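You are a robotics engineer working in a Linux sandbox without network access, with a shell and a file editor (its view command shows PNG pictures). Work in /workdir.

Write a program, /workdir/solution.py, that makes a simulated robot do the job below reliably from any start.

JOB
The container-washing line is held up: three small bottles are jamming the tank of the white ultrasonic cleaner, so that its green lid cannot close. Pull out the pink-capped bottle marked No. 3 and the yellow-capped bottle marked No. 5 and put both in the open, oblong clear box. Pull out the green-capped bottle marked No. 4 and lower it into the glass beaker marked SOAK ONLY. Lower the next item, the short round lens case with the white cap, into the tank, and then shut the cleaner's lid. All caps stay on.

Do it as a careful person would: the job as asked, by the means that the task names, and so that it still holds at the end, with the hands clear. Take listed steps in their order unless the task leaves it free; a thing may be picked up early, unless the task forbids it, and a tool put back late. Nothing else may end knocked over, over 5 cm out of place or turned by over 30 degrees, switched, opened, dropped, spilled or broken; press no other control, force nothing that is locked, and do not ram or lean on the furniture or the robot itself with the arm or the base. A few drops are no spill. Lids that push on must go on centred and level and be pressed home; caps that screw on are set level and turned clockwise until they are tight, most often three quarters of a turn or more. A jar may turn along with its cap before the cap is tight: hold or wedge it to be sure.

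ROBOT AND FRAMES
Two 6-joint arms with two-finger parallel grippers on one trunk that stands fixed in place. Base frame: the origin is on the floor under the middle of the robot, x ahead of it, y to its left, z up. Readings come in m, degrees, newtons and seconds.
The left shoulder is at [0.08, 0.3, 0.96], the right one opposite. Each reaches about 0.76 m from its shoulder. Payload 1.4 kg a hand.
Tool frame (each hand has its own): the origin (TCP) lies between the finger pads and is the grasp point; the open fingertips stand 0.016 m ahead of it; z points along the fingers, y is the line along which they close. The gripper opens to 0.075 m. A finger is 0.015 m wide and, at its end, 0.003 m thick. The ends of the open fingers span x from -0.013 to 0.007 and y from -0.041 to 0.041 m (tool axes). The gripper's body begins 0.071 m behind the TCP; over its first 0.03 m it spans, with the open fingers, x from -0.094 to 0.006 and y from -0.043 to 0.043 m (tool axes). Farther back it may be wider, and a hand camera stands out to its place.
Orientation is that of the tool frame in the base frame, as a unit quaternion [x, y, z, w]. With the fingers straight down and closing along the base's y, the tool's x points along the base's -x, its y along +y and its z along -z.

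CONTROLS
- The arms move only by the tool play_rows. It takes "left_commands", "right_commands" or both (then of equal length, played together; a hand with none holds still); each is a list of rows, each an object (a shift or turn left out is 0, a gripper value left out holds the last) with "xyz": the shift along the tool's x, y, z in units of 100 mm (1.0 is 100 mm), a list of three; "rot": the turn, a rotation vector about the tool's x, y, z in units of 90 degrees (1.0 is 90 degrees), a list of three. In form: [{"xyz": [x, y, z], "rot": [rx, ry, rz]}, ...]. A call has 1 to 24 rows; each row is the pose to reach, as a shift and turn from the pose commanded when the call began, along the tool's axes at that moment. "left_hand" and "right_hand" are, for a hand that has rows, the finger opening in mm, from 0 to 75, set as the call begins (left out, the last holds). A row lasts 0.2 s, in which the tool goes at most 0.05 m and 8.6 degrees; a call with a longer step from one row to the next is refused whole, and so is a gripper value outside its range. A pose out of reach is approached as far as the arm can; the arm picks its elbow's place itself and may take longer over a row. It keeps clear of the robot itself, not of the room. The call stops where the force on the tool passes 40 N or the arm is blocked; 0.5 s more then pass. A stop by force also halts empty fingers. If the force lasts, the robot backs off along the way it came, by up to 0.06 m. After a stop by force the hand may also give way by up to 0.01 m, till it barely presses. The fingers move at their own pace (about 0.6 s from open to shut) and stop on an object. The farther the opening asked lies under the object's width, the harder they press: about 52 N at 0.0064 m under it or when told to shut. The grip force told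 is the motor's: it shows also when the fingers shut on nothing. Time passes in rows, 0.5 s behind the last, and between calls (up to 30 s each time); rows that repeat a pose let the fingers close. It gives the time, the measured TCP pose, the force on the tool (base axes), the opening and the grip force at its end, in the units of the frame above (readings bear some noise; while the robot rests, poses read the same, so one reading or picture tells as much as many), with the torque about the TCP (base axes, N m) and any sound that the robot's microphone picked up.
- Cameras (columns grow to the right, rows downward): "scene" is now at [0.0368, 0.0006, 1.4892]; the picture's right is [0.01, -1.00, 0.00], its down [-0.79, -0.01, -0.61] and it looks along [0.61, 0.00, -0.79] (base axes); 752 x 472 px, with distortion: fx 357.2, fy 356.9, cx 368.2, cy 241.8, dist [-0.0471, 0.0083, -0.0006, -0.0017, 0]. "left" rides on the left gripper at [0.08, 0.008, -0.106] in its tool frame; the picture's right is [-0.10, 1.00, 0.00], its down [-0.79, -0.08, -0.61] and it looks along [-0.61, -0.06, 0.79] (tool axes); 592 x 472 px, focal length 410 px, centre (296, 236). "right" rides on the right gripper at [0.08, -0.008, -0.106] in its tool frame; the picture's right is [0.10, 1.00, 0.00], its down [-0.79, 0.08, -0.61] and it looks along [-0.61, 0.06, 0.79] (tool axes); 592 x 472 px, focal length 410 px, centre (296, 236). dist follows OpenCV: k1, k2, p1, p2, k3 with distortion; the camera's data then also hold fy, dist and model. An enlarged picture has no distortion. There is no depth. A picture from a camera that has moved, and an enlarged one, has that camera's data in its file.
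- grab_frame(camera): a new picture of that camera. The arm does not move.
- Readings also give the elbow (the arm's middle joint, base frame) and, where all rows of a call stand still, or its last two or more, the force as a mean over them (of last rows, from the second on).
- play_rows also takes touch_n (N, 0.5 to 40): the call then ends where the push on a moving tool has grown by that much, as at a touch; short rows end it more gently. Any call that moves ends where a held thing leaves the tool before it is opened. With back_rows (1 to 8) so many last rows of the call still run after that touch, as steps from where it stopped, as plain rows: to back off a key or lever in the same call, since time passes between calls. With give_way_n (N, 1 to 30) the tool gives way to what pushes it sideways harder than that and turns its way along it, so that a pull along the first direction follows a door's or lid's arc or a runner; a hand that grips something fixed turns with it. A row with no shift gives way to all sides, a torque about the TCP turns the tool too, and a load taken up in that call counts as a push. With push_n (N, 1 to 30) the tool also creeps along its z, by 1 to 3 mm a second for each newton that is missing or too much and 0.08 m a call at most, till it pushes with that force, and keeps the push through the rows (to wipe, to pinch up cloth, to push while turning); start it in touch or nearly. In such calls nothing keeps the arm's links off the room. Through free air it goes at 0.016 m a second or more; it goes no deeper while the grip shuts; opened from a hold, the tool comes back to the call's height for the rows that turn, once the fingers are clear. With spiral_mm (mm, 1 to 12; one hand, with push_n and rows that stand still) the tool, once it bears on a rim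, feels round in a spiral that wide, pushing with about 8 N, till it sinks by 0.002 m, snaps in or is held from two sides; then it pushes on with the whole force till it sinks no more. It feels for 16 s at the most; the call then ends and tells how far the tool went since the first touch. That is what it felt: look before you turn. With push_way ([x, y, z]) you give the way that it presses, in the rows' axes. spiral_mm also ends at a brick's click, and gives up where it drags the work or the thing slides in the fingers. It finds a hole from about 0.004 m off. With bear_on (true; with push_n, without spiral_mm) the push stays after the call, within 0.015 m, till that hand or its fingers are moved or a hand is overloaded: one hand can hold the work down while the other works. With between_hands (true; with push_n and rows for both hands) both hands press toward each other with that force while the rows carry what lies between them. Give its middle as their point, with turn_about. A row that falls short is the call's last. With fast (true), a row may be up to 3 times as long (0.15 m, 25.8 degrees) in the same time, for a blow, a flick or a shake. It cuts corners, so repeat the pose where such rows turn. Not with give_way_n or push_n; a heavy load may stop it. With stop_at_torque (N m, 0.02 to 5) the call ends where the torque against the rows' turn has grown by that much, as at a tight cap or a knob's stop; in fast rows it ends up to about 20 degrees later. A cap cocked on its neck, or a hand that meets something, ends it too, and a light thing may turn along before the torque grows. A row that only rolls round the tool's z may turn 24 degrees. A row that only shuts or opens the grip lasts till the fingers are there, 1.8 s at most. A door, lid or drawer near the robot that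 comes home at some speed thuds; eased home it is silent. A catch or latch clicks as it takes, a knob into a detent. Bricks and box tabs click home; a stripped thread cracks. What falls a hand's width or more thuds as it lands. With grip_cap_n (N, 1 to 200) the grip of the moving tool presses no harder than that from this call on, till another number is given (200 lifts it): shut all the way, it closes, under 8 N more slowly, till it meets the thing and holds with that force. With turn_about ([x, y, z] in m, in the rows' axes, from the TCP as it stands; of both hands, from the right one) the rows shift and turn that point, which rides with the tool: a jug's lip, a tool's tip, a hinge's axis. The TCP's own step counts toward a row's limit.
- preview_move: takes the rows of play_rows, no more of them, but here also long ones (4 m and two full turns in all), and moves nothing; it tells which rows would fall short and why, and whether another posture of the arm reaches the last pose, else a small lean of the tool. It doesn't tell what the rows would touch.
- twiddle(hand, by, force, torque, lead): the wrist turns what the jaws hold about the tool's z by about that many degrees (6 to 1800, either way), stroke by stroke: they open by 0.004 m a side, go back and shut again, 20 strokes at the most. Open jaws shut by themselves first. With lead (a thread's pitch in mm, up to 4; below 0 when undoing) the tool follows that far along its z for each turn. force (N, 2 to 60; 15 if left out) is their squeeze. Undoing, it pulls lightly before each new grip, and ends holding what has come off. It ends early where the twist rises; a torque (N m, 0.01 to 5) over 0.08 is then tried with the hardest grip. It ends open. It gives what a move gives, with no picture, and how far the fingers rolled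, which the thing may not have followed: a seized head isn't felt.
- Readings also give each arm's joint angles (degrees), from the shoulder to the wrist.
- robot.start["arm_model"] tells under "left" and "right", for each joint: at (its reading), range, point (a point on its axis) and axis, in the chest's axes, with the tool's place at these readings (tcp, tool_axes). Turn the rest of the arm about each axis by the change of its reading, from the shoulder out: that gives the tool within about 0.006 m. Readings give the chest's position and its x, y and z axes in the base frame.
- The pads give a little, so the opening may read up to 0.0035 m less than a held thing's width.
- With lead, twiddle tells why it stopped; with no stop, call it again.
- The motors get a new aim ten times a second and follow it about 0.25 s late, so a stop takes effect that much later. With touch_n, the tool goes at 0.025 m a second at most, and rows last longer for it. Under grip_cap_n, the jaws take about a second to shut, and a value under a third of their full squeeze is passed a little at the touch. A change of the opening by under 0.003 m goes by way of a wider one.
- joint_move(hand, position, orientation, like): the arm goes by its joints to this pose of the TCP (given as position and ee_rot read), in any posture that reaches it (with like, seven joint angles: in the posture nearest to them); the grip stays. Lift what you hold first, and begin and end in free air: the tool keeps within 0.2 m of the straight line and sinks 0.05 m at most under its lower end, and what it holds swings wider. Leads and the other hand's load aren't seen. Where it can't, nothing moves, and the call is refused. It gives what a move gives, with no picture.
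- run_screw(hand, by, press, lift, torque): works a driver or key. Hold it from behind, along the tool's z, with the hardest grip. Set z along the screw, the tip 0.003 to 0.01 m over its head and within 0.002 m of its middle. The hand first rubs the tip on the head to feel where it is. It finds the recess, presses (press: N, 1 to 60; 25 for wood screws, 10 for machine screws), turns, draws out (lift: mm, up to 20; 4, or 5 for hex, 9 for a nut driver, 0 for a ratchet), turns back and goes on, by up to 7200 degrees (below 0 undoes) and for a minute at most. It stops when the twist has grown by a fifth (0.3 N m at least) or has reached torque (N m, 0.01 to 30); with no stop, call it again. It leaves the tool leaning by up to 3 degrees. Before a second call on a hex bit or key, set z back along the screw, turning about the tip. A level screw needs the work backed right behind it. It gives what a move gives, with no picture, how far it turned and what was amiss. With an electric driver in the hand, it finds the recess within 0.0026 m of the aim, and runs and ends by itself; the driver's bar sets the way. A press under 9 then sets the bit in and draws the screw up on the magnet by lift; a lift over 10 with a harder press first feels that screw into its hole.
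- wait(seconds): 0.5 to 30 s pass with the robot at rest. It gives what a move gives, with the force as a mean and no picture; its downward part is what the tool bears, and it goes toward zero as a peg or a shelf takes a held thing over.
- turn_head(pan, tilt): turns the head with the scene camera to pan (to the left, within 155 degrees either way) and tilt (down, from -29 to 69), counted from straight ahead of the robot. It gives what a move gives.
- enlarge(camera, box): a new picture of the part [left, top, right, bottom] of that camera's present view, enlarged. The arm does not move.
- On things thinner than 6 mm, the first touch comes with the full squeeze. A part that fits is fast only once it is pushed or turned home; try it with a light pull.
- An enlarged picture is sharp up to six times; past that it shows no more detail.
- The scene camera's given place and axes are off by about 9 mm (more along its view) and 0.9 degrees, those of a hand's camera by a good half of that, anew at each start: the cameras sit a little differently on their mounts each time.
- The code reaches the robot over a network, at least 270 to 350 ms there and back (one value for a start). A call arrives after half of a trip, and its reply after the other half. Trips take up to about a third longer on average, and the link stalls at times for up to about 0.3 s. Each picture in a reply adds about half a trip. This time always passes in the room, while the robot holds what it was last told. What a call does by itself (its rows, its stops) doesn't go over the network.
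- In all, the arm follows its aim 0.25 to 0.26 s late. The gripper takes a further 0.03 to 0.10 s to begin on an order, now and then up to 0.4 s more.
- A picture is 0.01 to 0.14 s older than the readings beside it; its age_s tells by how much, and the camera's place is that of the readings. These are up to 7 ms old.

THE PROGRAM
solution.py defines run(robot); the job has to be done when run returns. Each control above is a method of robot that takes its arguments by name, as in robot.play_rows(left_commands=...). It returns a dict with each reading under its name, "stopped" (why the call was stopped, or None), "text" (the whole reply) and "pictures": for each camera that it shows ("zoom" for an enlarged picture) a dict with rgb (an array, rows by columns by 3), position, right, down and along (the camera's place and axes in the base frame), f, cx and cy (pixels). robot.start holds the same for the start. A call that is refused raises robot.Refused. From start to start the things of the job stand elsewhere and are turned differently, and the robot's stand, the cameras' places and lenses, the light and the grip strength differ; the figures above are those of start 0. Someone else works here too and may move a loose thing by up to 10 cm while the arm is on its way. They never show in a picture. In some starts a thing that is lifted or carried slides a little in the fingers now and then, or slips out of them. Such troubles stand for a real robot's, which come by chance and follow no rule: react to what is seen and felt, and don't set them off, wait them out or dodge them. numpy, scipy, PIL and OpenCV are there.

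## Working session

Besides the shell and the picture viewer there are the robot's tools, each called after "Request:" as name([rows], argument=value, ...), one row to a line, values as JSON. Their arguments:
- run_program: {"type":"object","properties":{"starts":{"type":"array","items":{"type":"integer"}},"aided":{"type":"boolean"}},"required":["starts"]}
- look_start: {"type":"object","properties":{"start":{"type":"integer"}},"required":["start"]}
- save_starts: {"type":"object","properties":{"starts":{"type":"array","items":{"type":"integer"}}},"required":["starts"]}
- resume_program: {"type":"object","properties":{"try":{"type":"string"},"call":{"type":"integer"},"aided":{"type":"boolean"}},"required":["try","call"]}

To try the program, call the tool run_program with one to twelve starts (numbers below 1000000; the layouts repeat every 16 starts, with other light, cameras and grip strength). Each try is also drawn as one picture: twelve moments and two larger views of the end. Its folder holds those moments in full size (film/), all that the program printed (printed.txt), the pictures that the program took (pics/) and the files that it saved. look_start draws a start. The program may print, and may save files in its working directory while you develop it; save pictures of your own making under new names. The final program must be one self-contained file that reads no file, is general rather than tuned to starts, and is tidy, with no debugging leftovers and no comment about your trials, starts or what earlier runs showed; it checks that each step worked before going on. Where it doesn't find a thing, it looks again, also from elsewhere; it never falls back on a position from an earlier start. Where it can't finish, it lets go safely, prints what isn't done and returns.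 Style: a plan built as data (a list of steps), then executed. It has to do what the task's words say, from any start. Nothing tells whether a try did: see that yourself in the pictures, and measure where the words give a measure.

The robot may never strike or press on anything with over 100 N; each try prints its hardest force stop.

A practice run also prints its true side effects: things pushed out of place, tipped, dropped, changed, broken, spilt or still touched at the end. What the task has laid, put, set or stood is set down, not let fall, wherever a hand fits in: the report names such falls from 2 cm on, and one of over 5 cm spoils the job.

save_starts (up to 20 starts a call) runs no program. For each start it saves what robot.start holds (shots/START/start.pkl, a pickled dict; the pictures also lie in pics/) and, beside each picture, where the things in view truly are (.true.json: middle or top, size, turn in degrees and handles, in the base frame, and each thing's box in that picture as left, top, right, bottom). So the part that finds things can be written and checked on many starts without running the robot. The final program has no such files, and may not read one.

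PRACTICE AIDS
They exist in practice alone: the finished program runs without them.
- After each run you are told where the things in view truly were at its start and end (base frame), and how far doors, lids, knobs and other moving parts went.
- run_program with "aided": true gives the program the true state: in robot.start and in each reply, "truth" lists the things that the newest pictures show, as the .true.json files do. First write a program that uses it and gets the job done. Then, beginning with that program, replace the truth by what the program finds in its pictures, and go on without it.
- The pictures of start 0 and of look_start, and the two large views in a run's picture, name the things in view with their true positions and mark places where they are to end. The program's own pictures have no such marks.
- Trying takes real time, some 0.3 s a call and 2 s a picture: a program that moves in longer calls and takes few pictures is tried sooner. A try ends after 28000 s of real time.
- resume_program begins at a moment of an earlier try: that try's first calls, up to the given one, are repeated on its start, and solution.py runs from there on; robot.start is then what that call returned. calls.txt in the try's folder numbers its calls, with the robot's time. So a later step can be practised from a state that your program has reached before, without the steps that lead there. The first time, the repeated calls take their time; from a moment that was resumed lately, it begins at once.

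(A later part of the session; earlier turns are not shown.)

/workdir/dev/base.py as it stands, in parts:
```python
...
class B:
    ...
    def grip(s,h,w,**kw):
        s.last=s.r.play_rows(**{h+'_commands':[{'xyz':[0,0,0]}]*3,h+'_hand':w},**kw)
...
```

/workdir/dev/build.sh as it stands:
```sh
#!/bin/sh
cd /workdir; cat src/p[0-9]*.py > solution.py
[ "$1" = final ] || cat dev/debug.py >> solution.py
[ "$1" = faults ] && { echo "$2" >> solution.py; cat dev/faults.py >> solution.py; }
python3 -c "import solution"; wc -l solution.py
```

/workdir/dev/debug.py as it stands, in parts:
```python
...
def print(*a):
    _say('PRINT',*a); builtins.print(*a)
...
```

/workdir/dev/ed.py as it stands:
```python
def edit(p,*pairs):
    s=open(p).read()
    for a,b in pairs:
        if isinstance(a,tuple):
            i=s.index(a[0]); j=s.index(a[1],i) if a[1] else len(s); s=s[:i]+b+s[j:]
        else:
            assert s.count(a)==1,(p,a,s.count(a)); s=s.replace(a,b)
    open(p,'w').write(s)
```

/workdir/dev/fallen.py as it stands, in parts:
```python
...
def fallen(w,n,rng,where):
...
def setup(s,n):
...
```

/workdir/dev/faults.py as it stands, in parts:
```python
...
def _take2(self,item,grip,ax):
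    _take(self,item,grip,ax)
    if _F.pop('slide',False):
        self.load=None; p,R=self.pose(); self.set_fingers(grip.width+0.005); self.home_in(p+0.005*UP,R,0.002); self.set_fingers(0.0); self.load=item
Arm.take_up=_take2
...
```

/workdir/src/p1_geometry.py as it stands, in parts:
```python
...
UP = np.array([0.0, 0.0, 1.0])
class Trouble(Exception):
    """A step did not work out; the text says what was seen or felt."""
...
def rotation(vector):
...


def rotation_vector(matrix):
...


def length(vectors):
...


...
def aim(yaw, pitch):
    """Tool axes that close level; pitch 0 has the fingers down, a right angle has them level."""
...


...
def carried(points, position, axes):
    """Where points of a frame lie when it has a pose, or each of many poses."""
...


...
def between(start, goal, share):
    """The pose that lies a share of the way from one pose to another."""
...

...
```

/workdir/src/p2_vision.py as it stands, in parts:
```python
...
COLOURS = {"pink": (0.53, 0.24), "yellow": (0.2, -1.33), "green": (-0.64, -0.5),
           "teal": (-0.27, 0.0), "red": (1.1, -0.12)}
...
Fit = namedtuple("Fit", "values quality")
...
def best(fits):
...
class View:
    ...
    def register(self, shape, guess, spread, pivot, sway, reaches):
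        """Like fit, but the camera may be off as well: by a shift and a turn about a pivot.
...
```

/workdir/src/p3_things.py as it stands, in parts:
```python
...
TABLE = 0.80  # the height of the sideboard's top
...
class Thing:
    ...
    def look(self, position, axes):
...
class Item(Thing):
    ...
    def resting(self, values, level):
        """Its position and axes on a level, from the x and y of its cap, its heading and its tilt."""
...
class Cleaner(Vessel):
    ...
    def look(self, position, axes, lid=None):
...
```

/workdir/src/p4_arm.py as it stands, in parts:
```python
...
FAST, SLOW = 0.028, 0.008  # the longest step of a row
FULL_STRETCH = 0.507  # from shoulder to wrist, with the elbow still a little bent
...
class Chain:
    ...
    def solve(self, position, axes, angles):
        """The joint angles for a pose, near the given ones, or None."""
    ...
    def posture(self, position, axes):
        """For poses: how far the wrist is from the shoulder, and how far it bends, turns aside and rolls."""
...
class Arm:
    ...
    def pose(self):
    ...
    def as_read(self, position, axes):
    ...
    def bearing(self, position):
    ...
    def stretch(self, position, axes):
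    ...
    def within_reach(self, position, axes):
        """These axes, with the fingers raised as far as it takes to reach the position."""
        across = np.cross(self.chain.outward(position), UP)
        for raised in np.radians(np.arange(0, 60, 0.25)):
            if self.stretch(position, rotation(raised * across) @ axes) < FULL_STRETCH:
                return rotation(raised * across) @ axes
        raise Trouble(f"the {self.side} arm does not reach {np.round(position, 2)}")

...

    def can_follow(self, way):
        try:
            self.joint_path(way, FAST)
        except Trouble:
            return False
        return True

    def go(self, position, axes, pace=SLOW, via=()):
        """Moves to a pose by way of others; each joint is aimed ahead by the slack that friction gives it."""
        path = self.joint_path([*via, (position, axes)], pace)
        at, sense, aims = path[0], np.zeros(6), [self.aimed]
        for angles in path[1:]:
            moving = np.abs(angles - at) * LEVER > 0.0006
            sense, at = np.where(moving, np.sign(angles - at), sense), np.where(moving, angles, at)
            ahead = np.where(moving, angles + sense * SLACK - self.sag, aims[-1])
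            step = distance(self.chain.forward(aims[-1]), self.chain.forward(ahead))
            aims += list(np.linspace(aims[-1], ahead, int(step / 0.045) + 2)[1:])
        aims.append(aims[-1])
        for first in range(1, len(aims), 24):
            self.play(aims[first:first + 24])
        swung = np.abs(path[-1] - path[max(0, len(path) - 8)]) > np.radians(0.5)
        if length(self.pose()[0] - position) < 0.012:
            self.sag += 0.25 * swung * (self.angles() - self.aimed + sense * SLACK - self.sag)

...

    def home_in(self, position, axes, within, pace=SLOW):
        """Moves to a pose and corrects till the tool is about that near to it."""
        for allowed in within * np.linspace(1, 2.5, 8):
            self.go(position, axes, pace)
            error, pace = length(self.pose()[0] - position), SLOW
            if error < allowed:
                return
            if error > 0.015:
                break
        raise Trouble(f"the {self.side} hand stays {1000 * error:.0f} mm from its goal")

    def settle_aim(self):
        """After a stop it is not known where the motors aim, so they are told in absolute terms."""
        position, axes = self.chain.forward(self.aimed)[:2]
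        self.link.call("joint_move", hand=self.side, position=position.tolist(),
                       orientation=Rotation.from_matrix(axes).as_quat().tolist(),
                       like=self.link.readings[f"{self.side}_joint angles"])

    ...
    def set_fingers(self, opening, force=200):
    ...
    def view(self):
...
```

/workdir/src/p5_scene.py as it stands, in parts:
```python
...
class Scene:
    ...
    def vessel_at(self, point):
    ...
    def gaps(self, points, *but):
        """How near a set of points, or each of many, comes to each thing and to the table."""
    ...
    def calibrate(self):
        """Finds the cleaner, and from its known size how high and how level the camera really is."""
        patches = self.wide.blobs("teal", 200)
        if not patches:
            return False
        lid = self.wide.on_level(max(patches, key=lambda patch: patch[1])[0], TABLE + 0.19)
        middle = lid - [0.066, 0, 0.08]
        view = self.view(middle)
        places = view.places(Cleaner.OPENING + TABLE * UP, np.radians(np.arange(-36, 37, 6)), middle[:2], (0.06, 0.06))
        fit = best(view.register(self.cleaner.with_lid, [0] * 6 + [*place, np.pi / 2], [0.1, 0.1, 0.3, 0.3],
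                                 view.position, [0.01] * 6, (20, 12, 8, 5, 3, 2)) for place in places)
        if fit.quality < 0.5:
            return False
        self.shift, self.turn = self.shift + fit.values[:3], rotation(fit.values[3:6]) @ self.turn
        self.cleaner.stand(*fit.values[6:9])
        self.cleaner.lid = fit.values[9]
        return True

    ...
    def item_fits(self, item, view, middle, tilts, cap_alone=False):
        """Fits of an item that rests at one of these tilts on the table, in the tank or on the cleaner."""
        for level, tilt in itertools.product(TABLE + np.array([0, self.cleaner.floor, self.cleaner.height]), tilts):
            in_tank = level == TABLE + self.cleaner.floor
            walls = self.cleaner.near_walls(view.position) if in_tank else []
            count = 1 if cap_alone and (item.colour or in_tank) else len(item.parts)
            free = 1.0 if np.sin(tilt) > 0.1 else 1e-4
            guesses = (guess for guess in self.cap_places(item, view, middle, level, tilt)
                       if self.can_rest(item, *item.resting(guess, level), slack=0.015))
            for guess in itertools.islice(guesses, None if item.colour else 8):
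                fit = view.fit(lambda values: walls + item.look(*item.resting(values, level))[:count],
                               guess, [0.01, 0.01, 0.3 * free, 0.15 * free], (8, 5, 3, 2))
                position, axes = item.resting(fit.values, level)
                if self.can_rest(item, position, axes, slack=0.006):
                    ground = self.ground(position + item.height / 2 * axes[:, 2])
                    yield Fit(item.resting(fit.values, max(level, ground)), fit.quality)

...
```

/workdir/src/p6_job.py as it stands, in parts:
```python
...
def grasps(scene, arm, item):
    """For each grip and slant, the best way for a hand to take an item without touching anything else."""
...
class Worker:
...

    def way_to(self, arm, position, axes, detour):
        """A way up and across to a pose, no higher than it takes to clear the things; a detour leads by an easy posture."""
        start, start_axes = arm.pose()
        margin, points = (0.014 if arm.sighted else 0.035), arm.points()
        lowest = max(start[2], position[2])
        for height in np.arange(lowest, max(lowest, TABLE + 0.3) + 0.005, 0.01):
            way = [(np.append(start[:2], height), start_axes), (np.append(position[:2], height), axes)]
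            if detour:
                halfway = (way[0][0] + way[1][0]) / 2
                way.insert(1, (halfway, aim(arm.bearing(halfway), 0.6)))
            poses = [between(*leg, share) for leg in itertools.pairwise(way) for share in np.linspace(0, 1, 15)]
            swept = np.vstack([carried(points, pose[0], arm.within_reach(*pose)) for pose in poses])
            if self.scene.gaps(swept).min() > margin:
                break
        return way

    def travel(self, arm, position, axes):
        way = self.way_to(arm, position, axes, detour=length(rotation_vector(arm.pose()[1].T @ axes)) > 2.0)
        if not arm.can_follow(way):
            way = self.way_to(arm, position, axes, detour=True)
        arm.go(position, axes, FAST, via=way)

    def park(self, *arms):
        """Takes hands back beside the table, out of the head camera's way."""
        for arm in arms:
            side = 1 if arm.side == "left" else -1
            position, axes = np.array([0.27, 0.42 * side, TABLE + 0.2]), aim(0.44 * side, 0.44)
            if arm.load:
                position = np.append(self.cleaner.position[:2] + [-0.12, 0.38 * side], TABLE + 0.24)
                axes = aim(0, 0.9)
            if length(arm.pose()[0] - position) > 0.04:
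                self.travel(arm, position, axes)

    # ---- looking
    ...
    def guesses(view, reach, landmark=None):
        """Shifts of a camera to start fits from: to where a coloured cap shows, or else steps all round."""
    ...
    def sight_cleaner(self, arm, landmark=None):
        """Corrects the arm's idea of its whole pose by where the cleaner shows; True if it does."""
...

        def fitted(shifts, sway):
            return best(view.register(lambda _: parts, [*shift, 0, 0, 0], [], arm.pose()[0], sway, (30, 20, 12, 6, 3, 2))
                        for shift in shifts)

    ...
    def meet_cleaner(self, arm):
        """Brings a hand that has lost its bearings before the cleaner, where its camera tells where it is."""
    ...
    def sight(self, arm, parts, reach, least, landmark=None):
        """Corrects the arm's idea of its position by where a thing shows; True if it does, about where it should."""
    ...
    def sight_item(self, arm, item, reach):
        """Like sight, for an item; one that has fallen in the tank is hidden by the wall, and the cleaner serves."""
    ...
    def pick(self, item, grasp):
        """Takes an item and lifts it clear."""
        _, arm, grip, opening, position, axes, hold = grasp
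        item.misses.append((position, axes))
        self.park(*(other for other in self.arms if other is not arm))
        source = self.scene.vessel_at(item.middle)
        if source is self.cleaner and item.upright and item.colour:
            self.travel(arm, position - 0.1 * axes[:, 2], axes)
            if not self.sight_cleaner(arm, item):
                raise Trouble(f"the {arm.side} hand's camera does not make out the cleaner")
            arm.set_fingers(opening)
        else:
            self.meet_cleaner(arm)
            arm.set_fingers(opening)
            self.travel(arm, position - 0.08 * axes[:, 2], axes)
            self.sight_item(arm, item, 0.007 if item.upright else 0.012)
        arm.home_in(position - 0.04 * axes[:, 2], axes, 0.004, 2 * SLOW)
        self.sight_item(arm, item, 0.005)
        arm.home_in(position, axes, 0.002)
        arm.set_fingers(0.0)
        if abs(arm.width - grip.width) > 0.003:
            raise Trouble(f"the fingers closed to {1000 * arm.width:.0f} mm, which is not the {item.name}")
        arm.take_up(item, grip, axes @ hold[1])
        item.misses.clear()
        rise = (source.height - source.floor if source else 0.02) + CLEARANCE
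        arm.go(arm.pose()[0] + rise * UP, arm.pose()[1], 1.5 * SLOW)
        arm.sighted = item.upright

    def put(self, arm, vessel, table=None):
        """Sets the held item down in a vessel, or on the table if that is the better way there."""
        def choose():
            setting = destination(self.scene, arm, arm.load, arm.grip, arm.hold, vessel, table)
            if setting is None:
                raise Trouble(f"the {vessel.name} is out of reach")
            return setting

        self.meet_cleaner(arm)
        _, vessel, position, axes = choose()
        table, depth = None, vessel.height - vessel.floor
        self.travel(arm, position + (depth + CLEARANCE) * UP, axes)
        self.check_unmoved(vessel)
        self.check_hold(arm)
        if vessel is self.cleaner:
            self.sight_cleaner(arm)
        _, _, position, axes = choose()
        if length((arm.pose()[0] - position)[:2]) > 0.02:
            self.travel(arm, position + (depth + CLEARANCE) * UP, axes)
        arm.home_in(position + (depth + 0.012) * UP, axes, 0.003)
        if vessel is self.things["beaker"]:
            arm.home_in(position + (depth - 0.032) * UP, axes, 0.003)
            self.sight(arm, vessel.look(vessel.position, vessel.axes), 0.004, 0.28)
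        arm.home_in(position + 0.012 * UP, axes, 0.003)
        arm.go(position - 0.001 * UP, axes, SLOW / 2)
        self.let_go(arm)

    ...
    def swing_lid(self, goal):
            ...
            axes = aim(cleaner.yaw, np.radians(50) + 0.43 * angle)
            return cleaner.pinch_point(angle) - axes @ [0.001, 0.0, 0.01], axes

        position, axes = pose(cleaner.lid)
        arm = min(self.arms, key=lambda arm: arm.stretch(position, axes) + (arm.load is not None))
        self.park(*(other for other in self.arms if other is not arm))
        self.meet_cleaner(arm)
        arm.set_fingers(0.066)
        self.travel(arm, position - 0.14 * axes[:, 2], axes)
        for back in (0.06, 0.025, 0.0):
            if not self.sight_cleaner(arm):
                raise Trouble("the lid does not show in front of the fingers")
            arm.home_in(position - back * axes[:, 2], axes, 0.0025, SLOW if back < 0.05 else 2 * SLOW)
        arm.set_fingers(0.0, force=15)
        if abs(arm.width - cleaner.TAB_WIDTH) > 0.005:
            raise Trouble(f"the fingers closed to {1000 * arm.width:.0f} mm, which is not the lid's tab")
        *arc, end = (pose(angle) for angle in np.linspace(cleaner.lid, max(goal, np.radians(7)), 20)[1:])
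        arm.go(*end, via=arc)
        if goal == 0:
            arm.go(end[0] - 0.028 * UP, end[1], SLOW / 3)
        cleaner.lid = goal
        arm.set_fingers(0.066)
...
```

View /tmp/m.png

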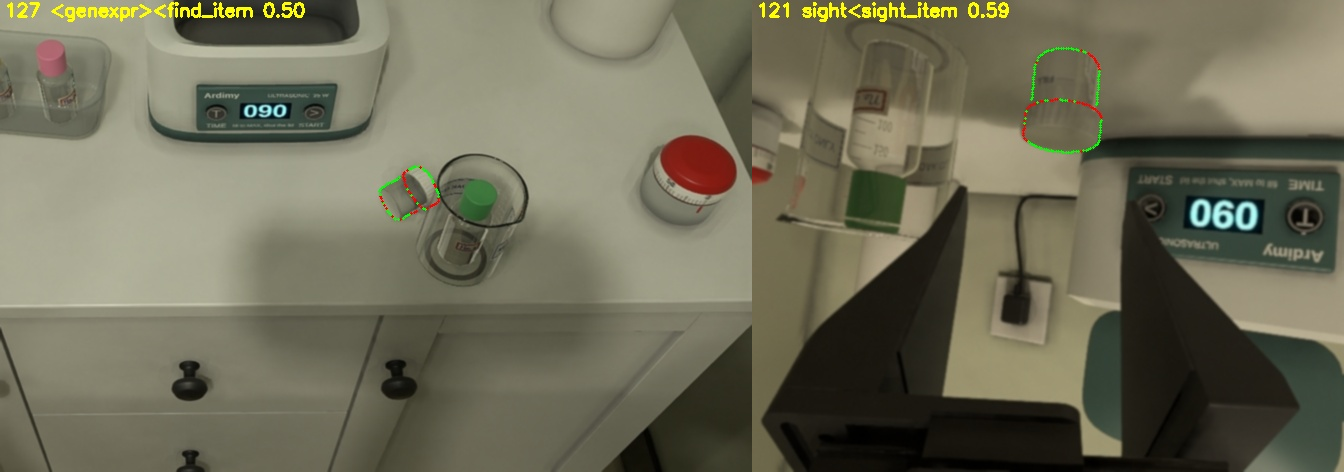

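```bash
cd /workdir; python3 - <<'E'
import sys; sys.path.insert(0,'dev')
from ed import edit
edit('src/p4_arm.py',
(('    def home_in(self','    def settle_aim'),
'''    def home_in(self, position, axes, within, back, via=()):
        """Moves till the tool is about that near to a pose; short corrections overshoot, so it takes new runs from a way back."""
        goal = position
        for allowed in within * np.linspace(1, 2, 6):
            self.go(goal, axes, via=via)
            error = position - self.pose()[0]
            if length(error) < allowed:
                return
            if length(error) > 0.015:
                break
            goal, via = goal + 0.6 * error, ()
            self.go(goal + 0.03 * back, axes, 2 * SLOW)
        raise Trouble(f"the {self.side} hand stays {1000 * length(error):.0f} mm from its goal")

'''),
('''            if self.stretch(position, rotation(raised * across) @ axes) < FULL_STRETCH:
''','''            stretch, bend, _, _ = self.chain.posture(*self.as_read(position, rotation(raised * across) @ axes))
            if stretch < FULL_STRETCH and bend < 1.47:
'''))
edit('src/p5_scene.py',
('''                fit = view.fit(lambda values: walls + item.look(*item.resting(values, level))[:count],
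''','''                order = 1 if item.resting(guess, level)[1][:, 2] @ view.axes[:, 2] < 0 else -1
                fit = view.fit(lambda values: walls + item.look(*item.resting(values, level))[:count][::order],
'''))
edit('src/p6_job.py',
(('        def fitted(shifts, sway):','        if fit.quality < 0.5:\n            return False\n        arm.correct'),
'''        coloured = [(points, kind if kind in COLOURS else None) for points, kind in parts]

        def fitted(shifts, sway):
            def registered(shape, guess, reaches):
                return view.register(lambda _: shape, guess, [], arm.pose()[0], sway, reaches)

            rough = [registered(shape, [*shift, 0, 0, 0], (30, 20, 12, 6)) for shift in shifts for shape in (parts, coloured)]
            return best(registered(parts, fit.values, (6, 3, 2)) for fit in rough)

        fit = fitted([np.zeros(3)], [0.006] * 3 + [0.02] * 3) if arm.sighted else Fit(None, 0.0)
        if fit.quality < 0.65:
            sway = [0.01] * 3 + [0.03] * 3 if arm.sighted else [0.02] * 3 + [0.06] * 3
            fit = best([fit, fitted(self.guesses(view, 0.015, landmark), sway)])
'''),
(('        source = self.scene.vessel_at(item.middle)\n','        arm.set_fingers(0.0)\n        if abs(arm.width - grip.width)'),
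'''        source = self.scene.vessel_at(item.middle)
        self.meet_cleaner(arm)
        self.travel(arm, position - 0.09 * axes[:, 2], axes)
        if not (source is self.cleaner and self.sight_cleaner(arm, item)):
            self.sight_item(arm, item, 0.007 if item.upright else 0.012)
        arm.set_fingers(opening)
        arm.go(position - 0.04 * axes[:, 2], axes, 2 * SLOW)
        self.sight_item(arm, item, 0.005)
        arm.home_in(position, axes, 0.0028, back=-axes[:, 2])
'''),
(('        arm.home_in(position + (depth + 0.012) * UP','        arm.go(position - 0.001 * UP'),
'''        via = [(position + (depth + 0.012) * UP, axes)]
        if vessel is self.things["beaker"]:
            arm.go(position + (depth - 0.032) * UP, axes, via=via)
            self.sight(arm, vessel.look(vessel.position, vessel.axes), 0.004, 0.28)
            via = []
        arm.home_in(position + 0.012 * UP, axes, 0.004, UP, via)
'''),
(('        for back in (0.06, 0.025, 0.0):','        arm.set_fingers(0.0, force=15)'),
'''        for back in (0.07, 0.03, None):
            if not self.sight_cleaner(arm):
                raise Trouble("the lid does not show in front of the fingers")
            if back:
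                arm.go(position - back * axes[:, 2], axes, 2 * SLOW)
        arm.home_in(position, axes, 0.003, back=-axes[:, 2])
'''))
edit('dev/faults.py',("self.home_in(p+0.005*UP,R,0.002)","self.go(p+0.005*UP,R)"))
E
cat > /tmp/tr.py <<'E'
import sys; sys.path.insert(0,'/workdir/dev')
from fallen import *
rng=np.random.default_rng(1); r=[]
for k in range(32):
    s=k%16; n=['pink','yellow','green','case'][k%4]; w=setup(s,n if n!='case' else 'green'); fallen(w,n,rng,'lean' if k%3==0 and n!='case' else 'table'); sc=w.scene; it=sc.things[n]
    gs=sorted((g for a in w.arms for g in grasps(sc,a,it)),key=lambda g:g.cost)[:40:8]
    for g in gs:
        a=g.arm; ax=aim(a.bearing(sc.cleaner.position),0.9); p0=sc.cleaner.position+0.17*UP-0.12*ax[:,2]; ax=a.within_reach(p0,ax)
        q=a.chain.solve(p0,ax,a.chain.rest); a.pose=lambda:(p0,ax); a.angles=lambda:q; a.sighted=True
        goal=(g.position-0.09*g.axes[:,2],g.axes); out=[]
        for det in (False,True):
            try: out.append(a.can_follow(w.way_to(a,*goal,det)+[goal]))
            except Trouble: out.append(False)
        r.append(out+[length(rotation_vector(ax.T@g.axes))>2])
r=np.array(r); print(len(r),r.mean(0),(r[:,0]|r[:,1]).mean(), np.where(r[:,2],r[:,1],r[:,0]).mean())
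E
python3 /tmp/tr.py
```

```text
143 [1.     1.     0.0839] 1.0 1.0
```

```bash
cd /workdir; python3 - <<'E'
import sys; sys.path.insert(0,'dev')
from ed import edit
edit('src/p4_arm.py',(('    def can_follow(self','    def go(self'),''))
edit('src/p6_job.py',
(('    def way_to(self','    def park('),
'''    def travel(self, arm, position, axes):
        """Goes up, across and down to a pose, no higher than it takes to clear the things."""
        start, start_axes = arm.pose()
        margin, points = (0.014 if arm.sighted else 0.035), arm.points()
        lowest = max(start[2], position[2])
        for height in np.arange(lowest, max(lowest, TABLE + 0.3) + 0.005, 0.01):
            way = [(np.append(start[:2], height), start_axes), (np.append(position[:2], height), axes)]
            if length(rotation_vector(start_axes.T @ axes)) > 2.0:
                halfway = (way[0][0] + way[1][0]) / 2
                way.insert(1, (halfway, aim(arm.bearing(halfway), 0.6)))
            poses = [between(*leg, share) for leg in itertools.pairwise(way) for share in np.linspace(0, 1, 15)]
            swept = np.vstack([carried(points, pose[0], arm.within_reach(*pose)) for pose in poses])
            if self.scene.gaps(swept).min() > margin:
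                break
        arm.go(position, axes, FAST, via=way)

'''),
(('        self.travel(arm, position - 0.14 * axes[:, 2], axes)','        arm.home_in(position, axes, 0.003'),
'''        self.travel(arm, position - 0.16 * axes[:, 2], axes)
        for back in (0.13, 0.07, 0.03):
            arm.go(position - back * axes[:, 2], axes, 2 * SLOW)
            if not self.sight_cleaner(arm):
                raise Trouble("the lid does not show in front of the fingers")
'''))
E
dev/build.sh faults "FAULTS=[[('move','case'),('move','box'),('move','beaker')],[('slide','pink'),('slide','yellow'),('slide','green'),('slide','case')],[('drop','pink'),('drop','yellow'),('drop','green'),('drop','case')]]; ROWS=16; TILTS=[0,0,20]; SALT=2"
```

```text
1656 solution.py
```

Request:
run_program(starts=[157,160,161,163,166,168,174,175], aided=true)

```text
start 157: the program ran to its end; ended at 437 s after 232 calls; force stops 0; side effects: none; picture: runs/021_start157/film.png
truly, at the start (base frame, m): travel bottle middle [0.65, -0.012, 0.902], turned -90.0 degrees; travel box middle [0.634, 0.164, 0.83], turned -97.0 degrees; travel bottle middle [0.65, -0.06, 0.902], turned -90.0 degrees; travel bottle middle [0.65, -0.108, 0.902], turned -90.0 degrees; soaking beaker middle [0.464, -0.223, 0.847], turned 39.0 degrees; lens case middle [0.49, -0.14, 0.818], turned -90.0 degrees; ultrasonic cleaner middle [0.652, -0.06, 0.859], turned -90.0 degrees; ultrasonic cleaner lid middle [0.717, -0.06, 0.99], turned to 88.0 degrees (shut 0.0, open 105.0); dial middle [0.52, -0.43, 0.848], turned to 0.0 degrees (shut 0.0, open 355.0); lens case cap middle [0.49, -0.14, 0.833], turned -90.0 degrees; kitchen timer middle [0.52, -0.43, 0.817], turned -90.0 degrees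; sponge middle [0.52, 0.44, 0.816]; ultrasonic cleaner start key middle [0.582, -0.104, 0.853], slid to -0.0 (shut 0.0, open 0.002); travel bottle cap middle [0.65, -0.108, 0.935], turned -90.0 degrees; ultrasonic cleaner time key middle [0.582, -0.016, 0.853], slid to -0.0 (shut 0.0, open 0.002); spray bottle trigger middle [0.713, 0.32, 1.025], turned to -0.0 degrees (shut 0.0, open 20.0)
truly, at the end (base frame, m): travel bottle middle [0.627, 0.131, 0.844], turned -43.0 degrees; travel box middle [0.634, 0.164, 0.83], turned -97.0 degrees; travel bottle middle [0.633, 0.196, 0.844], turned -35.0 degrees; travel bottle middle [0.464, -0.223, 0.844], turned -97.0 degrees; soaking beaker middle [0.464, -0.223, 0.847], turned 39.0 degrees; ultrasonic cleaner middle [0.651, -0.06, 0.859], turned -89.0 degrees; ultrasonic cleaner lid middle [0.649, -0.06, 0.924], turned to -0.0 degrees (shut 0.0, open 105.0); dial middle [0.52, -0.43, 0.848], turned to 0.0 degrees (shut 0.0, open 355.0); travel bottle cap middle [0.464, -0.223, 0.877], turned -97.0 degrees; kitchen timer middle [0.52, -0.43, 0.817], turned -90.0 degrees; sponge middle [0.52, 0.44, 0.816]; travel bottle cap middle [0.633, 0.196, 0.877], turned -35.0 degrees
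truly, parts that move: ultrasonic cleaner lid turns from 0 (shut) to 105 (open) degrees: 88 at the start, -0 to 88 on the way, -0 at the end; dial turns from 0 (shut) to 355 (open) degrees: 0 at the start, 0 to 0 on the way, 0 at the end; ultrasonic cleaner start key slides from 0 (shut) to 2 (open) mm: -0 at the start, -0 to -0 on the way, -0 at the end; ultrasonic cleaner time key slides from 0 (shut) to 2 (open) mm: -0 at the start, -0 to -0 on the way, -0 at the end; spray bottle trigger turns from 0 (shut) to 20 (open) degrees: -0 at the start, -0 to -0 on the way, -0 at the end; top sideboard drawer slides from 0 (shut) to 308 (open) mm: 0 at the start, 0 to 0 on the way, 0 at the end
Trouble (put the pink-capped bottle No. 3 in the clear box): the arm was stopped: (made up) the held thing left
Trouble (lower the green-capped bottle No. 4 into the beaker): the beaker is not where it was seen
The job is done.

start 160: the program ran to its end; ended at 425 s after 236 calls; force stops 0; side effects: none; picture: runs/021_start160/film.png
truly, at the start (base frame, m): travel bottle middle [0.6, 0.088, 0.902], turned -90.0 degrees; travel box middle [0.493, 0.336, 0.83], turned 35.0 degrees; travel bottle middle [0.6, 0.04, 0.902], turned -90.0 degrees; travel bottle middle [0.6, -0.008, 0.902], turned -90.0 degrees; soaking beaker middle [0.588, -0.207, 0.847], turned 70.0 degrees; ultrasonic cleaner middle [0.602, 0.04, 0.859], turned -90.0 degrees; ultrasonic cleaner lid middle [0.667, 0.04, 0.99], turned to 88.0 degrees (shut 0.0, open 105.0); dial middle [0.47, -0.33, 0.848], turned to 0.0 degrees (shut 0.0, open 355.0); kitchen timer middle [0.47, -0.33, 0.817], turned -90.0 degrees; ultrasonic cleaner time key middle [0.532, 0.084, 0.853], slid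 to -0.0 (shut 0.0, open 0.002); sponge middle [0.47, 0.54, 0.816]; lens case cap middle [0.44, -0.04, 0.833], turned -90.0 degrees; travel bottle cap middle [0.6, 0.088, 0.935], turned -90.0 degrees; kitchen roll middle [0.7, -0.33, 0.915], turned -90.0 degrees; spray bottle trigger middle [0.663, 0.42, 1.025], turned to -0.0 degrees (shut 0.0, open 20.0); ultrasonic cleaner start key middle [0.532, -0.004, 0.853], slid to -0.0 (shut 0.0, open 0.002)
truly, at the end (base frame, m): travel bottle middle [0.521, 0.356, 0.844], turned -12.0 degrees; travel box middle [0.493, 0.336, 0.83], turned 35.0 degrees; travel bottle middle [0.477, 0.323, 0.844], turned -23.0 degrees; soaking beaker middle [0.588, -0.206, 0.847], turned 70.0 degrees; ultrasonic cleaner middle [0.602, 0.04, 0.859], turned -90.0 degrees; ultrasonic cleaner lid middle [0.6, 0.04, 0.924], turned to -0.0 degrees (shut 0.0, open 105.0); travel bottle cap middle [0.477, 0.323, 0.877], turned -23.0 degrees; dial middle [0.47, -0.33, 0.848], turned to 0.0 degrees (shut 0.0, open 355.0); travel bottle cap middle [0.521, 0.356, 0.877], turned -12.0 degrees; kitchen timer middle [0.47, -0.33, 0.817], turned -90.0 degrees; sponge middle [0.47, 0.54, 0.816]; spray bottle trigger middle [0.663, 0.42, 1.025], turned to -0.0 degrees (shut 0.0, open 20.0); travel bottle cap middle [0.586, -0.202, 0.877], turned -105.0 degrees; spray bottle middle [0.7, 0.42, 0.935], turned 0.0 degrees; kitchen scale tare button middle [0.329, 0.79, 0.769], slid to -0.0 (shut 0.0, open 0.002); kitchen roll middle [0.7, -0.33, 0.915], turned -90.0 degrees
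truly, parts that move: ultrasonic cleaner lid turns from 0 (shut) to 105 (open) degrees: 88 at the start, -0 to 88 on the way, -0 at the end; dial turns from 0 (shut) to 355 (open) degrees: 0 at the start, 0 to 0 on the way, 0 at the end; ultrasonic cleaner time key slides from 0 (shut) to 2 (open) mm: -0 at the start, -0 to -0 on the way, -0 at the end; spray bottle trigger turns from 0 (shut) to 20 (open) degrees: -0 at the start, -0 to -0 on the way, -0 at the end; ultrasonic cleaner start key slides from 0 (shut) to 2 (open) mm: -0 at the start, -0 to -0 on the way, -0 at the end; kitchen scale tare button slides from 0 (shut) to 2 (open) mm: -0 at the start, -0 to -0 on the way, -0 at the end; top sideboard drawer slides from 0 (shut) to 308 (open) mm: 0 at the start, 0 to 0 on the way, 0 at the end
Trouble (put the pink-capped bottle No. 3 in the clear box): the clear box is not where it was seen
Trouble (put the yellow-capped bottle No. 5 in the clear box): the arm was stopped: (made up) the held thing left
The job is done.

start 161: the program ran to its end; ended at 467 s after 248 calls; force stops 0; side effects: none; picture: runs/021_start161/film.png
truly, at the start (base frame, m): travel bottle middle [0.6, 0.088, 0.902], turned -90.0 degrees; travel box middle [0.536, 0.298, 0.83], turned -66.0 degrees; travel bottle middle [0.6, 0.04, 0.902], turned -90.0 degrees; travel bottle middle [0.6, -0.008, 0.902], turned -90.0 degrees; soaking beaker middle [0.564, -0.152, 0.847], turned 93.0 degrees; ultrasonic cleaner middle [0.602, 0.04, 0.859], turned -90.0 degrees; ultrasonic cleaner lid middle [0.667, 0.04, 0.99], turned to 88.0 degrees (shut 0.0, open 105.0); dial middle [0.47, -0.33, 0.848], turned to 0.0 degrees (shut 0.0, open 355.0); kitchen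 timer middle [0.47, -0.33, 0.817], turned -90.0 degrees; ultrasonic cleaner time key middle [0.532, 0.084, 0.853], slid to -0.0 (shut 0.0, open 0.002); sponge middle [0.47, 0.54, 0.816]; lens case cap middle [0.44, -0.04, 0.833], turned -90.0 degrees; travel bottle cap middle [0.6, 0.088, 0.935], turned -90.0 degrees; kitchen roll middle [0.7, -0.33, 0.915], turned -90.0 degrees; spray bottle trigger middle [0.663, 0.42, 1.025], turned to -0.0 degrees (shut 0.0, open 20.0); ultrasonic cleaner start key middle [0.532, -0.004, 0.853], slid to -0.0 (shut 0.0, open 0.002)
truly, at the end (base frame, m): travel bottle middle [0.545, 0.292, 0.844], turned -54.0 degrees; travel box middle [0.536, 0.298, 0.83], turned -67.0 degrees; travel bottle middle [0.524, 0.326, 0.844], turned -75.0 degrees; soaking beaker middle [0.564, -0.152, 0.847], turned 93.0 degrees; ultrasonic cleaner middle [0.602, 0.04, 0.859], turned -90.0 degrees; ultrasonic cleaner lid middle [0.6, 0.04, 0.924], turned to -0.0 degrees (shut 0.0, open 105.0); dial middle [0.47, -0.33, 0.848], turned to 0.0 degrees (shut 0.0, open 355.0); kitchen timer middle [0.47, -0.33, 0.817], turned -90.0 degrees; travel bottle cap middle [0.524, 0.326, 0.877], turned -75.0 degrees; sponge middle [0.47, 0.54, 0.816]; travel bottle cap middle [0.545, 0.292, 0.877], turned -54.0 degrees; spray bottle trigger middle [0.663, 0.42, 1.025], turned to -0.0 degrees (shut 0.0, open 20.0); travel bottle cap middle [0.563, -0.152, 0.877], turned -106.0 degrees; spray bottle middle [0.7, 0.42, 0.935], turned 0.0 degrees; ultrasonic cleaner time key middle [0.532, 0.084, 0.853], slid to -0.0 (shut 0.0, open 0.002); kitchen roll middle [0.7, -0.33, 0.915], turned -90.0 degrees
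truly, parts that move: ultrasonic cleaner lid turns from 0 (shut) to 105 (open) degrees: 88 at the start, -0 to 100.1 on the way, -0 at the end; dial turns from 0 (shut) to 355 (open) degrees: 0 at the start, 0 to 0 on the way, 0 at the end; ultrasonic cleaner time key slides from 0 (shut) to 2 (open) mm: -0 at the start, -0 to -0 on the way, -0 at the end; spray bottle trigger turns from 0 (shut) to 20 (open) degrees: -0 at the start, -0 to -0 on the way, -0 at the end; ultrasonic cleaner start key slides from 0 (shut) to 2 (open) mm: -0 at the start, -0 to -0 on the way, -0 at the end; top sideboard drawer slides from 0 (shut) to 308 (open) mm: 0 at the start, 0 to 0 on the way, 0 at the end
Trouble (put the pink-capped bottle No. 3 in the clear box): the arm was stopped: (made up) the held thing left
Trouble (lower the green-capped bottle No. 4 into the beaker): the beaker is not where it was seen
The job is done.

start 163: the program ran to its end; ended at 411 s after 219 calls; force stops 0; side effects: none; picture: runs/021_start163/film.png
truly, at the start (base frame, m): travel bottle middle [0.65, 0.088, 0.902], turned -90.0 degrees; travel box middle [0.556, 0.274, 0.83], turned 14.0 degrees; travel bottle middle [0.65, 0.04, 0.902], turned -90.0 degrees; travel bottle middle [0.65, -0.008, 0.902], turned -90.0 degrees; soaking beaker middle [0.495, -0.147, 0.847], turned 76.0 degrees; ultrasonic cleaner middle [0.652, 0.04, 0.859], turned -90.0 degrees; ultrasonic cleaner lid middle [0.717, 0.04, 0.99], turned to 88.0 degrees (shut 0.0, open 105.0); dial middle [0.52, -0.33, 0.848], turned to 0.0 degrees (shut 0.0, open 355.0); kitchen timer middle [0.52, -0.33, 0.817], turned -90.0 degrees; sponge middle [0.52, 0.54, 0.816]; lens case cap middle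 [0.49, -0.04, 0.833], turned -90.0 degrees; ultrasonic cleaner time key middle [0.582, 0.084, 0.853], slid to -0.0 (shut 0.0, open 0.002); travel bottle cap middle [0.65, 0.088, 0.935], turned -90.0 degrees; ultrasonic cleaner start key middle [0.582, -0.004, 0.853], slid to -0.0 (shut 0.0, open 0.002); kitchen roll middle [0.75, -0.33, 0.915], turned -90.0 degrees; top sideboard drawer middle [0.561, 0.11, 0.631], slid to 0.0 (shut 0.0, open 0.308)
truly, at the end (base frame, m): travel bottle middle [0.591, 0.28, 0.844], turned -35.0 degrees; travel box middle [0.556, 0.274, 0.83], turned 14.0 degrees; travel bottle middle [0.644, 0.034, 0.898], turned -89.0 degrees; travel bottle middle [0.65, -0.008, 0.902], turned -90.0 degrees; soaking beaker middle [0.495, -0.147, 0.847], turned 76.0 degrees; lens case middle [0.49, -0.04, 0.818], turned -90.0 degrees; ultrasonic cleaner middle [0.652, 0.04, 0.859], turned -90.0 degrees; ultrasonic cleaner lid middle [0.717, 0.04, 0.99], turned to 88.0 degrees (shut 0.0, open 105.0); dial middle [0.52, -0.33, 0.848], turned to 0.0 degrees (shut 0.0, open 355.0); kitchen timer middle [0.52, -0.33, 0.817], turned -90.0 degrees; sponge middle [0.52, 0.54, 0.816]; travel bottle cap middle [0.591, 0.28, 0.877], turned -35.0 degrees
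truly, parts that move: ultrasonic cleaner lid turns from 0 (shut) to 105 (open) degrees: 88 at the start, 88 to 88 on the way, 88 at the end; dial turns from 0 (shut) to 355 (open) degrees: 0 at the start, 0 to 0 on the way, 0 at the end; ultrasonic cleaner time key slides from 0 (shut) to 2 (open) mm: -0 at the start, -0 to -0 on the way, -0 at the end; ultrasonic cleaner start key slides from 0 (shut) to 2 (open) mm: -0 at the start, -0 to -0 on the way, -0 at the end; top sideboard drawer slides from 0 (shut) to 308 (open) mm: 0 at the start, 0 to 0 on the way, 0 at the end; spray bottle trigger turns from 0 (shut) to 20 (open) degrees: -0 at the start, -0 to -0 on the way, -0 at the end
Trouble (put the yellow-capped bottle No. 5 in the clear box): the arm was stopped: (made up) the held thing left
Trouble (put the yellow-capped bottle No. 5 in the clear box): the yellow-capped bottle is not where it was seen
Trouble (put the yellow-capped bottle No. 5 in the clear box): the yellow-capped bottle is not where it was seen
Trouble (put the yellow-capped bottle No. 5 in the clear box): the yellow-capped bottle is not where it was seen
Trouble (put the yellow-capped bottle No. 5 in the clear box): the yellow-capped bottle is not where it was seen
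Trouble (put the yellow-capped bottle No. 5 in the clear box): the yellow-capped bottle is not where it was seen
Not done: put the yellow-capped bottle No. 5 in the clear box; lower the green-capped bottle No. 4 into the beaker; lower the lens case into the tank; check that everything is in its place; shut the cleaner's lid

start 166: the program ran to its end; ended at 435 s after 236 calls; force stops 0; side effects: none; picture: runs/021_start166/film.png
truly, at the start (base frame, m): travel bottle middle [0.65, 0.038, 0.902], turned -90.0 degrees; travel box middle [0.578, 0.32, 0.83], turned 56.0 degrees; travel bottle middle [0.65, -0.01, 0.902], turned -90.0 degrees; travel bottle middle [0.65, -0.058, 0.902], turned -90.0 degrees; soaking beaker middle [0.57, -0.218, 0.847], turned -41.0 degrees; ultrasonic cleaner middle [0.652, -0.01, 0.859], turned -90.0 degrees; ultrasonic cleaner lid middle [0.717, -0.01, 0.99], turned to 88.0 degrees (shut 0.0, open 105.0); dial middle [0.52, -0.38, 0.848], turned to 0.0 degrees (shut 0.0, open 355.0); kitchen timer middle [0.52, -0.38, 0.817], turned -90.0 degrees; sponge middle [0.52, 0.49, 0.816]; lens case cap middle [0.49, -0.09, 0.833], turned -90.0 degrees; ultrasonic cleaner start key middle [0.582, -0.054, 0.853], slid to -0.0 (shut 0.0, open 0.002); ultrasonic cleaner time key middle [0.582, 0.034, 0.853], slid to -0.0 (shut 0.0, open 0.002); spray bottle trigger middle [0.713, 0.37, 1.025], turned to -0.0 degrees (shut 0.0, open 20.0); travel bottle cap middle [0.65, -0.058, 0.935], turned -90.0 degrees; spray bottle middle [0.75, 0.37, 0.935], turned 0.0 degrees
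truly, at the end (base frame, m): travel bottle middle [0.591, 0.344, 0.844], turned -20.0 degrees; travel box middle [0.578, 0.32, 0.83], turned 56.0 degrees; travel bottle middle [0.553, 0.294, 0.844], turned -26.0 degrees; soaking beaker middle [0.57, -0.218, 0.847], turned -41.0 degrees; ultrasonic cleaner middle [0.653, -0.009, 0.859], turned -91.0 degrees; ultrasonic cleaner lid middle [0.651, -0.009, 0.924], turned to -0.0 degrees (shut 0.0, open 105.0); dial middle [0.52, -0.38, 0.848], turned to 0.0 degrees (shut 0.0, open 355.0); kitchen timer middle [0.52, -0.38, 0.817], turned -90.0 degrees; sponge middle [0.52, 0.49, 0.816]; travel bottle cap middle [0.553, 0.294, 0.877], turned -26.0 degrees; travel bottle cap middle [0.591, 0.344, 0.877], turned -20.0 degrees; travel bottle cap middle [0.566, -0.221, 0.877], turned -122.0 degrees
truly, parts that move: ultrasonic cleaner lid turns from 0 (shut) to 105 (open) degrees: 88 at the start, -0 to 88 on the way, -0 at the end; dial turns from 0 (shut) to 355 (open) degrees: 0 at the start, 0 to 0 on the way, 0 at the end; ultrasonic cleaner start key slides from 0 (shut) to 2 (open) mm: -0 at the start, -0 to -0 on the way, -0 at the end; ultrasonic cleaner time key slides from 0 (shut) to 2 (open) mm: -0 at the start, -0 to -0 on the way, -0 at the end; spray bottle trigger turns from 0 (shut) to 20 (open) degrees: -0 at the start, -0 to -0 on the way, -0 at the end; top sideboard drawer slides from 0 (shut) to 308 (open) mm: 0 at the start, 0 to 0 on the way, 0 at the end
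Trouble (put the pink-capped bottle No. 3 in the clear box): the clear box is not where it was seen
Trouble (put the yellow-capped bottle No. 5 in the clear box): the arm was stopped: (made up) the held thing left
The job is done.

start 168: the program ran to its end; ended at 583 s after 299 calls; force stops 0; side effects: none; picture: runs/021_start168/film.png
truly, at the start (base frame, m): travel bottle middle [0.65, -0.012, 0.902], turned -90.0 degrees; travel box middle [0.548, 0.231, 0.83], turned -94.0 degrees; travel bottle middle [0.65, -0.06, 0.902], turned -90.0 degrees; travel bottle middle [0.65, -0.108, 0.902], turned -90.0 degrees; soaking beaker middle [0.629, -0.258, 0.847], turned 101.0 degrees; lens case middle [0.49, -0.14, 0.818], turned -90.0 degrees; ultrasonic cleaner middle [0.652, -0.06, 0.859], turned -90.0 degrees; ultrasonic cleaner lid middle [0.717, -0.06, 0.99], turned to 88.0 degrees (shut 0.0, open 105.0); dial middle [0.52, -0.43, 0.848], turned to 0.0 degrees (shut 0.0, open 355.0); kitchen timer middle [0.52, -0.43, 0.817], turned -90.0 degrees; lens case cap middle [0.49, -0.14, 0.833], turned -90.0 degrees; sponge middle [0.52, 0.44, 0.816]; ultrasonic cleaner start key middle [0.582, -0.104, 0.853], slid to -0.0 (shut 0.0, open 0.002); travel bottle cap middle [0.65, -0.108, 0.935], turned -90.0 degrees; ultrasonic cleaner time key middle [0.582, -0.016, 0.853], slid to -0.0 (shut 0.0, open 0.002); spray bottle trigger middle [0.713, 0.32, 1.025], turned to -0.0 degrees (shut 0.0, open 20.0)
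truly, at the end (base frame, m): travel bottle middle [0.542, 0.2, 0.844], turned -36.0 degrees; travel box middle [0.548, 0.231, 0.83], turned -94.0 degrees; travel bottle middle [0.552, 0.263, 0.844], turned -97.0 degrees; soaking beaker middle [0.629, -0.258, 0.847], turned 101.0 degrees; ultrasonic cleaner middle [0.656, -0.064, 0.859], turned -84.0 degrees; ultrasonic cleaner lid middle [0.654, -0.064, 0.924], turned to -0.0 degrees (shut 0.0, open 105.0); dial middle [0.52, -0.43, 0.848], turned to 0.0 degrees (shut 0.0, open 355.0); sponge middle [0.52, 0.44, 0.816]; kitchen timer middle [0.52, -0.43, 0.817], turned -90.0 degrees; travel bottle cap middle [0.552, 0.263, 0.877], turned -97.0 degrees; travel bottle cap middle [0.542, 0.2, 0.877], turned -36.0 degrees; travel bottle cap middle [0.627, -0.257, 0.877], turned -103.0 degrees; kitchen scale middle [0.465, 0.745, 0.759], turned -90.0 degrees
truly, parts that move: ultrasonic cleaner lid turns from 0 (shut) to 105 (open) degrees: 88 at the start, -0 to 105 on the way, -0 at the end; dial turns from 0 (shut) to 355 (open) degrees: 0 at the start, 0 to 0 on the way, 0 at the end; ultrasonic cleaner start key slides from 0 (shut) to 2 (open) mm: -0 at the start, -0 to -0 on the way, -0 at the end; ultrasonic cleaner time key slides from 0 (shut) to 2 (open) mm: -0 at the start, -0 to -0 on the way, -0 at the end; spray bottle trigger turns from 0 (shut) to 20 (open) degrees: -0 at the start, -0 to -0 on the way, -0 at the end; top sideboard drawer slides from 0 (shut) to 308 (open) mm: 0 at the start, 0 to 0 on the way, 0 at the end
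Trouble (put the yellow-capped bottle No. 5 in the clear box): the arm was stopped: (made up) the held thing left
Trouble (put the yellow-capped bottle No. 5 in the clear box): the right hand stays 8 mm from its goal
Trouble (lower the green-capped bottle No. 4 into the beaker): the beaker is not where it was seen
The job is done.

start 174: the program ran to its end; ended at 436 s after 237 calls; force stops 0; side effects: none; picture: runs/021_start174/film.png
truly, at the start (base frame, m): travel bottle middle [0.65, 0.038, 0.902], turned -90.0 degrees; travel box middle [0.525, 0.196, 0.83], turned -150.0 degrees; travel bottle middle [0.65, -0.01, 0.902], turned -90.0 degrees; travel bottle middle [0.65, -0.058, 0.902], turned -90.0 degrees; soaking beaker middle [0.62, -0.34, 0.847], turned 104.0 degrees; lens case middle [0.49, -0.09, 0.818], turned -90.0 degrees; ultrasonic cleaner middle [0.652, -0.01, 0.859], turned -90.0 degrees; ultrasonic cleaner lid middle [0.717, -0.01, 0.99], turned to 88.0 degrees (shut 0.0, open 105.0); dial middle [0.52, -0.38, 0.848], turned to 0.0 degrees (shut 0.0, open 355.0); kitchen timer middle [0.52, -0.38, 0.817], turned -90.0 degrees; lens case cap middle [0.49, -0.09, 0.833], turned -90.0 degrees; sponge middle [0.52, 0.49, 0.816]; ultrasonic cleaner start key middle [0.582, -0.054, 0.853], slid to -0.0 (shut 0.0, open 0.002); ultrasonic cleaner time key middle [0.582, 0.034, 0.853], slid to -0.0 (shut 0.0, open 0.002); spray bottle trigger middle [0.713, 0.37, 1.025], turned to -0.0 degrees (shut 0.0, open 20.0); travel bottle cap middle [0.65, -0.058, 0.935], turned -90.0 degrees
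truly, at the end (base frame, m): travel bottle middle [0.551, 0.212, 0.844], turned -35.0 degrees; travel box middle [0.525, 0.196, 0.83], turned -150.0 degrees; travel bottle middle [0.503, 0.186, 0.844], turned -36.0 degrees; soaking beaker middle [0.62, -0.34, 0.847], turned 104.0 degrees; ultrasonic cleaner middle [0.652, -0.01, 0.859], turned -90.0 degrees; ultrasonic cleaner lid middle [0.65, -0.01, 0.924], turned to -0.0 degrees (shut 0.0, open 105.0); dial middle [0.52, -0.38, 0.848], turned to 0.0 degrees (shut 0.0, open 355.0); kitchen timer middle [0.52, -0.38, 0.817], turned -90.0 degrees; sponge middle [0.52, 0.49, 0.816]; travel bottle cap middle [0.503, 0.186, 0.877], turned -36.0 degrees; travel bottle cap middle [0.551, 0.212, 0.877], turned -35.0 degrees; travel bottle cap middle [0.614, -0.336, 0.877], turned -137.0 degrees; spray bottle trigger middle [0.713, 0.37, 1.025], turned to -0.0 degrees (shut 0.0, open 20.0)
truly, parts that move: ultrasonic cleaner lid turns from 0 (shut) to 105 (open) degrees: 88 at the start, -0 to 88 on the way, -0 at the end; dial turns from 0 (shut) to 355 (open) degrees: 0 at the start, 0 to 0 on the way, 0 at the end; ultrasonic cleaner start key slides from 0 (shut) to 2 (open) mm: -0 at the start, -0 to -0 on the way, -0 at the end; ultrasonic cleaner time key slides from 0 (shut) to 2 (open) mm: -0 at the start, -0 to -0 on the way, -0 at the end; spray bottle trigger turns from 0 (shut) to 20 (open) degrees: -0 at the start, -0 to -0 on the way, -0 at the end; top sideboard drawer slides from 0 (shut) to 308 (open) mm: 0 at the start, 0 to 0 on the way, 0 at the end; kitchen scale tare button slides from 0 (shut) to 2 (open) mm: -0 at the start, -0 to -0 on the way, -0 at the end
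Trouble (put the pink-capped bottle No. 3 in the clear box): the arm was stopped: (made up) the held thing left
Trouble (put the pink-capped bottle No. 3 in the clear box): the clear box is not where it was seen
The job is done.

start 175: the program ran to its end; ended at 474 s after 244 calls; force stops 0; side effects: none; picture: runs/021_start175/film.png
truly, at the start (base frame, m): travel bottle middle [0.65, 0.088, 0.902], turned -90.0 degrees; travel box middle [0.487, 0.395, 0.83], turned -173.0 degrees; travel bottle middle [0.65, 0.04, 0.902], turned -90.0 degrees; travel bottle middle [0.65, -0.008, 0.902], turned -90.0 degrees; soaking beaker middle [0.496, -0.182, 0.847], turned -104.0 degrees; ultrasonic cleaner middle [0.652, 0.04, 0.859], turned -90.0 degrees; ultrasonic cleaner lid middle [0.717, 0.04, 0.99], turned to 88.0 degrees (shut 0.0, open 105.0); dial middle [0.52, -0.33, 0.848], turned to 0.0 degrees (shut 0.0, open 355.0); kitchen timer middle [0.52, -0.33, 0.817], turned -90.0 degrees; sponge middle [0.52, 0.54, 0.816]; lens case cap middle [0.49, -0.04, 0.833], turned -90.0 degrees; ultrasonic cleaner time key middle [0.582, 0.084, 0.853], slid to -0.0 (shut 0.0, open 0.002); travel bottle cap middle [0.65, 0.088, 0.935], turned -90.0 degrees; ultrasonic cleaner start key middle [0.582, -0.004, 0.853], slid to -0.0 (shut 0.0, open 0.002); kitchen roll middle [0.75, -0.33, 0.915], turned -90.0 degrees; top sideboard drawer middle [0.561, 0.11, 0.631], slid to 0.0 (shut 0.0, open 0.308)
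truly, at the end (base frame, m): travel bottle middle [0.527, 0.396, 0.844], turned -3.0 degrees; travel box middle [0.487, 0.395, 0.83], turned -173.0 degrees; travel bottle middle [0.487, 0.39, 0.844], turned -11.0 degrees; travel bottle middle [0.493, -0.185, 0.844], turned -114.0 degrees; soaking beaker middle [0.496, -0.182, 0.847], turned -104.0 degrees; ultrasonic cleaner middle [0.651, 0.039, 0.859], turned -91.0 degrees; ultrasonic cleaner lid middle [0.649, 0.039, 0.924], turned to -0.0 degrees (shut 0.0, open 105.0); travel bottle cap middle [0.487, 0.39, 0.877], turned -11.0 degrees; travel bottle cap middle [0.527, 0.396, 0.877], turned -3.0 degrees; dial middle [0.52, -0.33, 0.848], turned to 0.0 degrees (shut 0.0, open 355.0); kitchen timer middle [0.52, -0.33, 0.817], turned -90.0 degrees; sponge middle [0.52, 0.54, 0.816]; travel bottle cap middle [0.493, -0.185, 0.877], turned -114.0 degrees; spray bottle trigger middle [0.713, 0.42, 1.025], turned to -0.0 degrees (shut 0.0, open 20.0)
truly, parts that move: ultrasonic cleaner lid turns from 0 (shut) to 105 (open) degrees: 88 at the start, -0 to 88.1 on the way, -0 at the end; dial turns from 0 (shut) to 355 (open) degrees: 0 at the start, 0 to 0 on the way, 0 at the end; ultrasonic cleaner time key slides from 0 (shut) to 2 (open) mm: -0 at the start, -0 to -0 on the way, -0 at the end; ultrasonic cleaner start key slides from 0 (shut) to 2 (open) mm: -0 at the start, -0 to -0 on the way, -0 at the end; top sideboard drawer slides from 0 (shut) to 308 (open) mm: 0 at the start, 0 to 0 on the way, 0 at the end; spray bottle trigger turns from 0 (shut) to 20 (open) degrees: -0 at the start, -0 to -0 on the way, -0 at the end; kitchen scale tare button slides from 0 (shut) to 2 (open) mm: -0 at the start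, -0 to -0 on the way, -0 at the end
Trouble (lower the lens case into the tank): the lens case is not where it was seen
Trouble (lower the lens case into the tank): the arm was stopped: (made up) the held thing left
The job is done.
```

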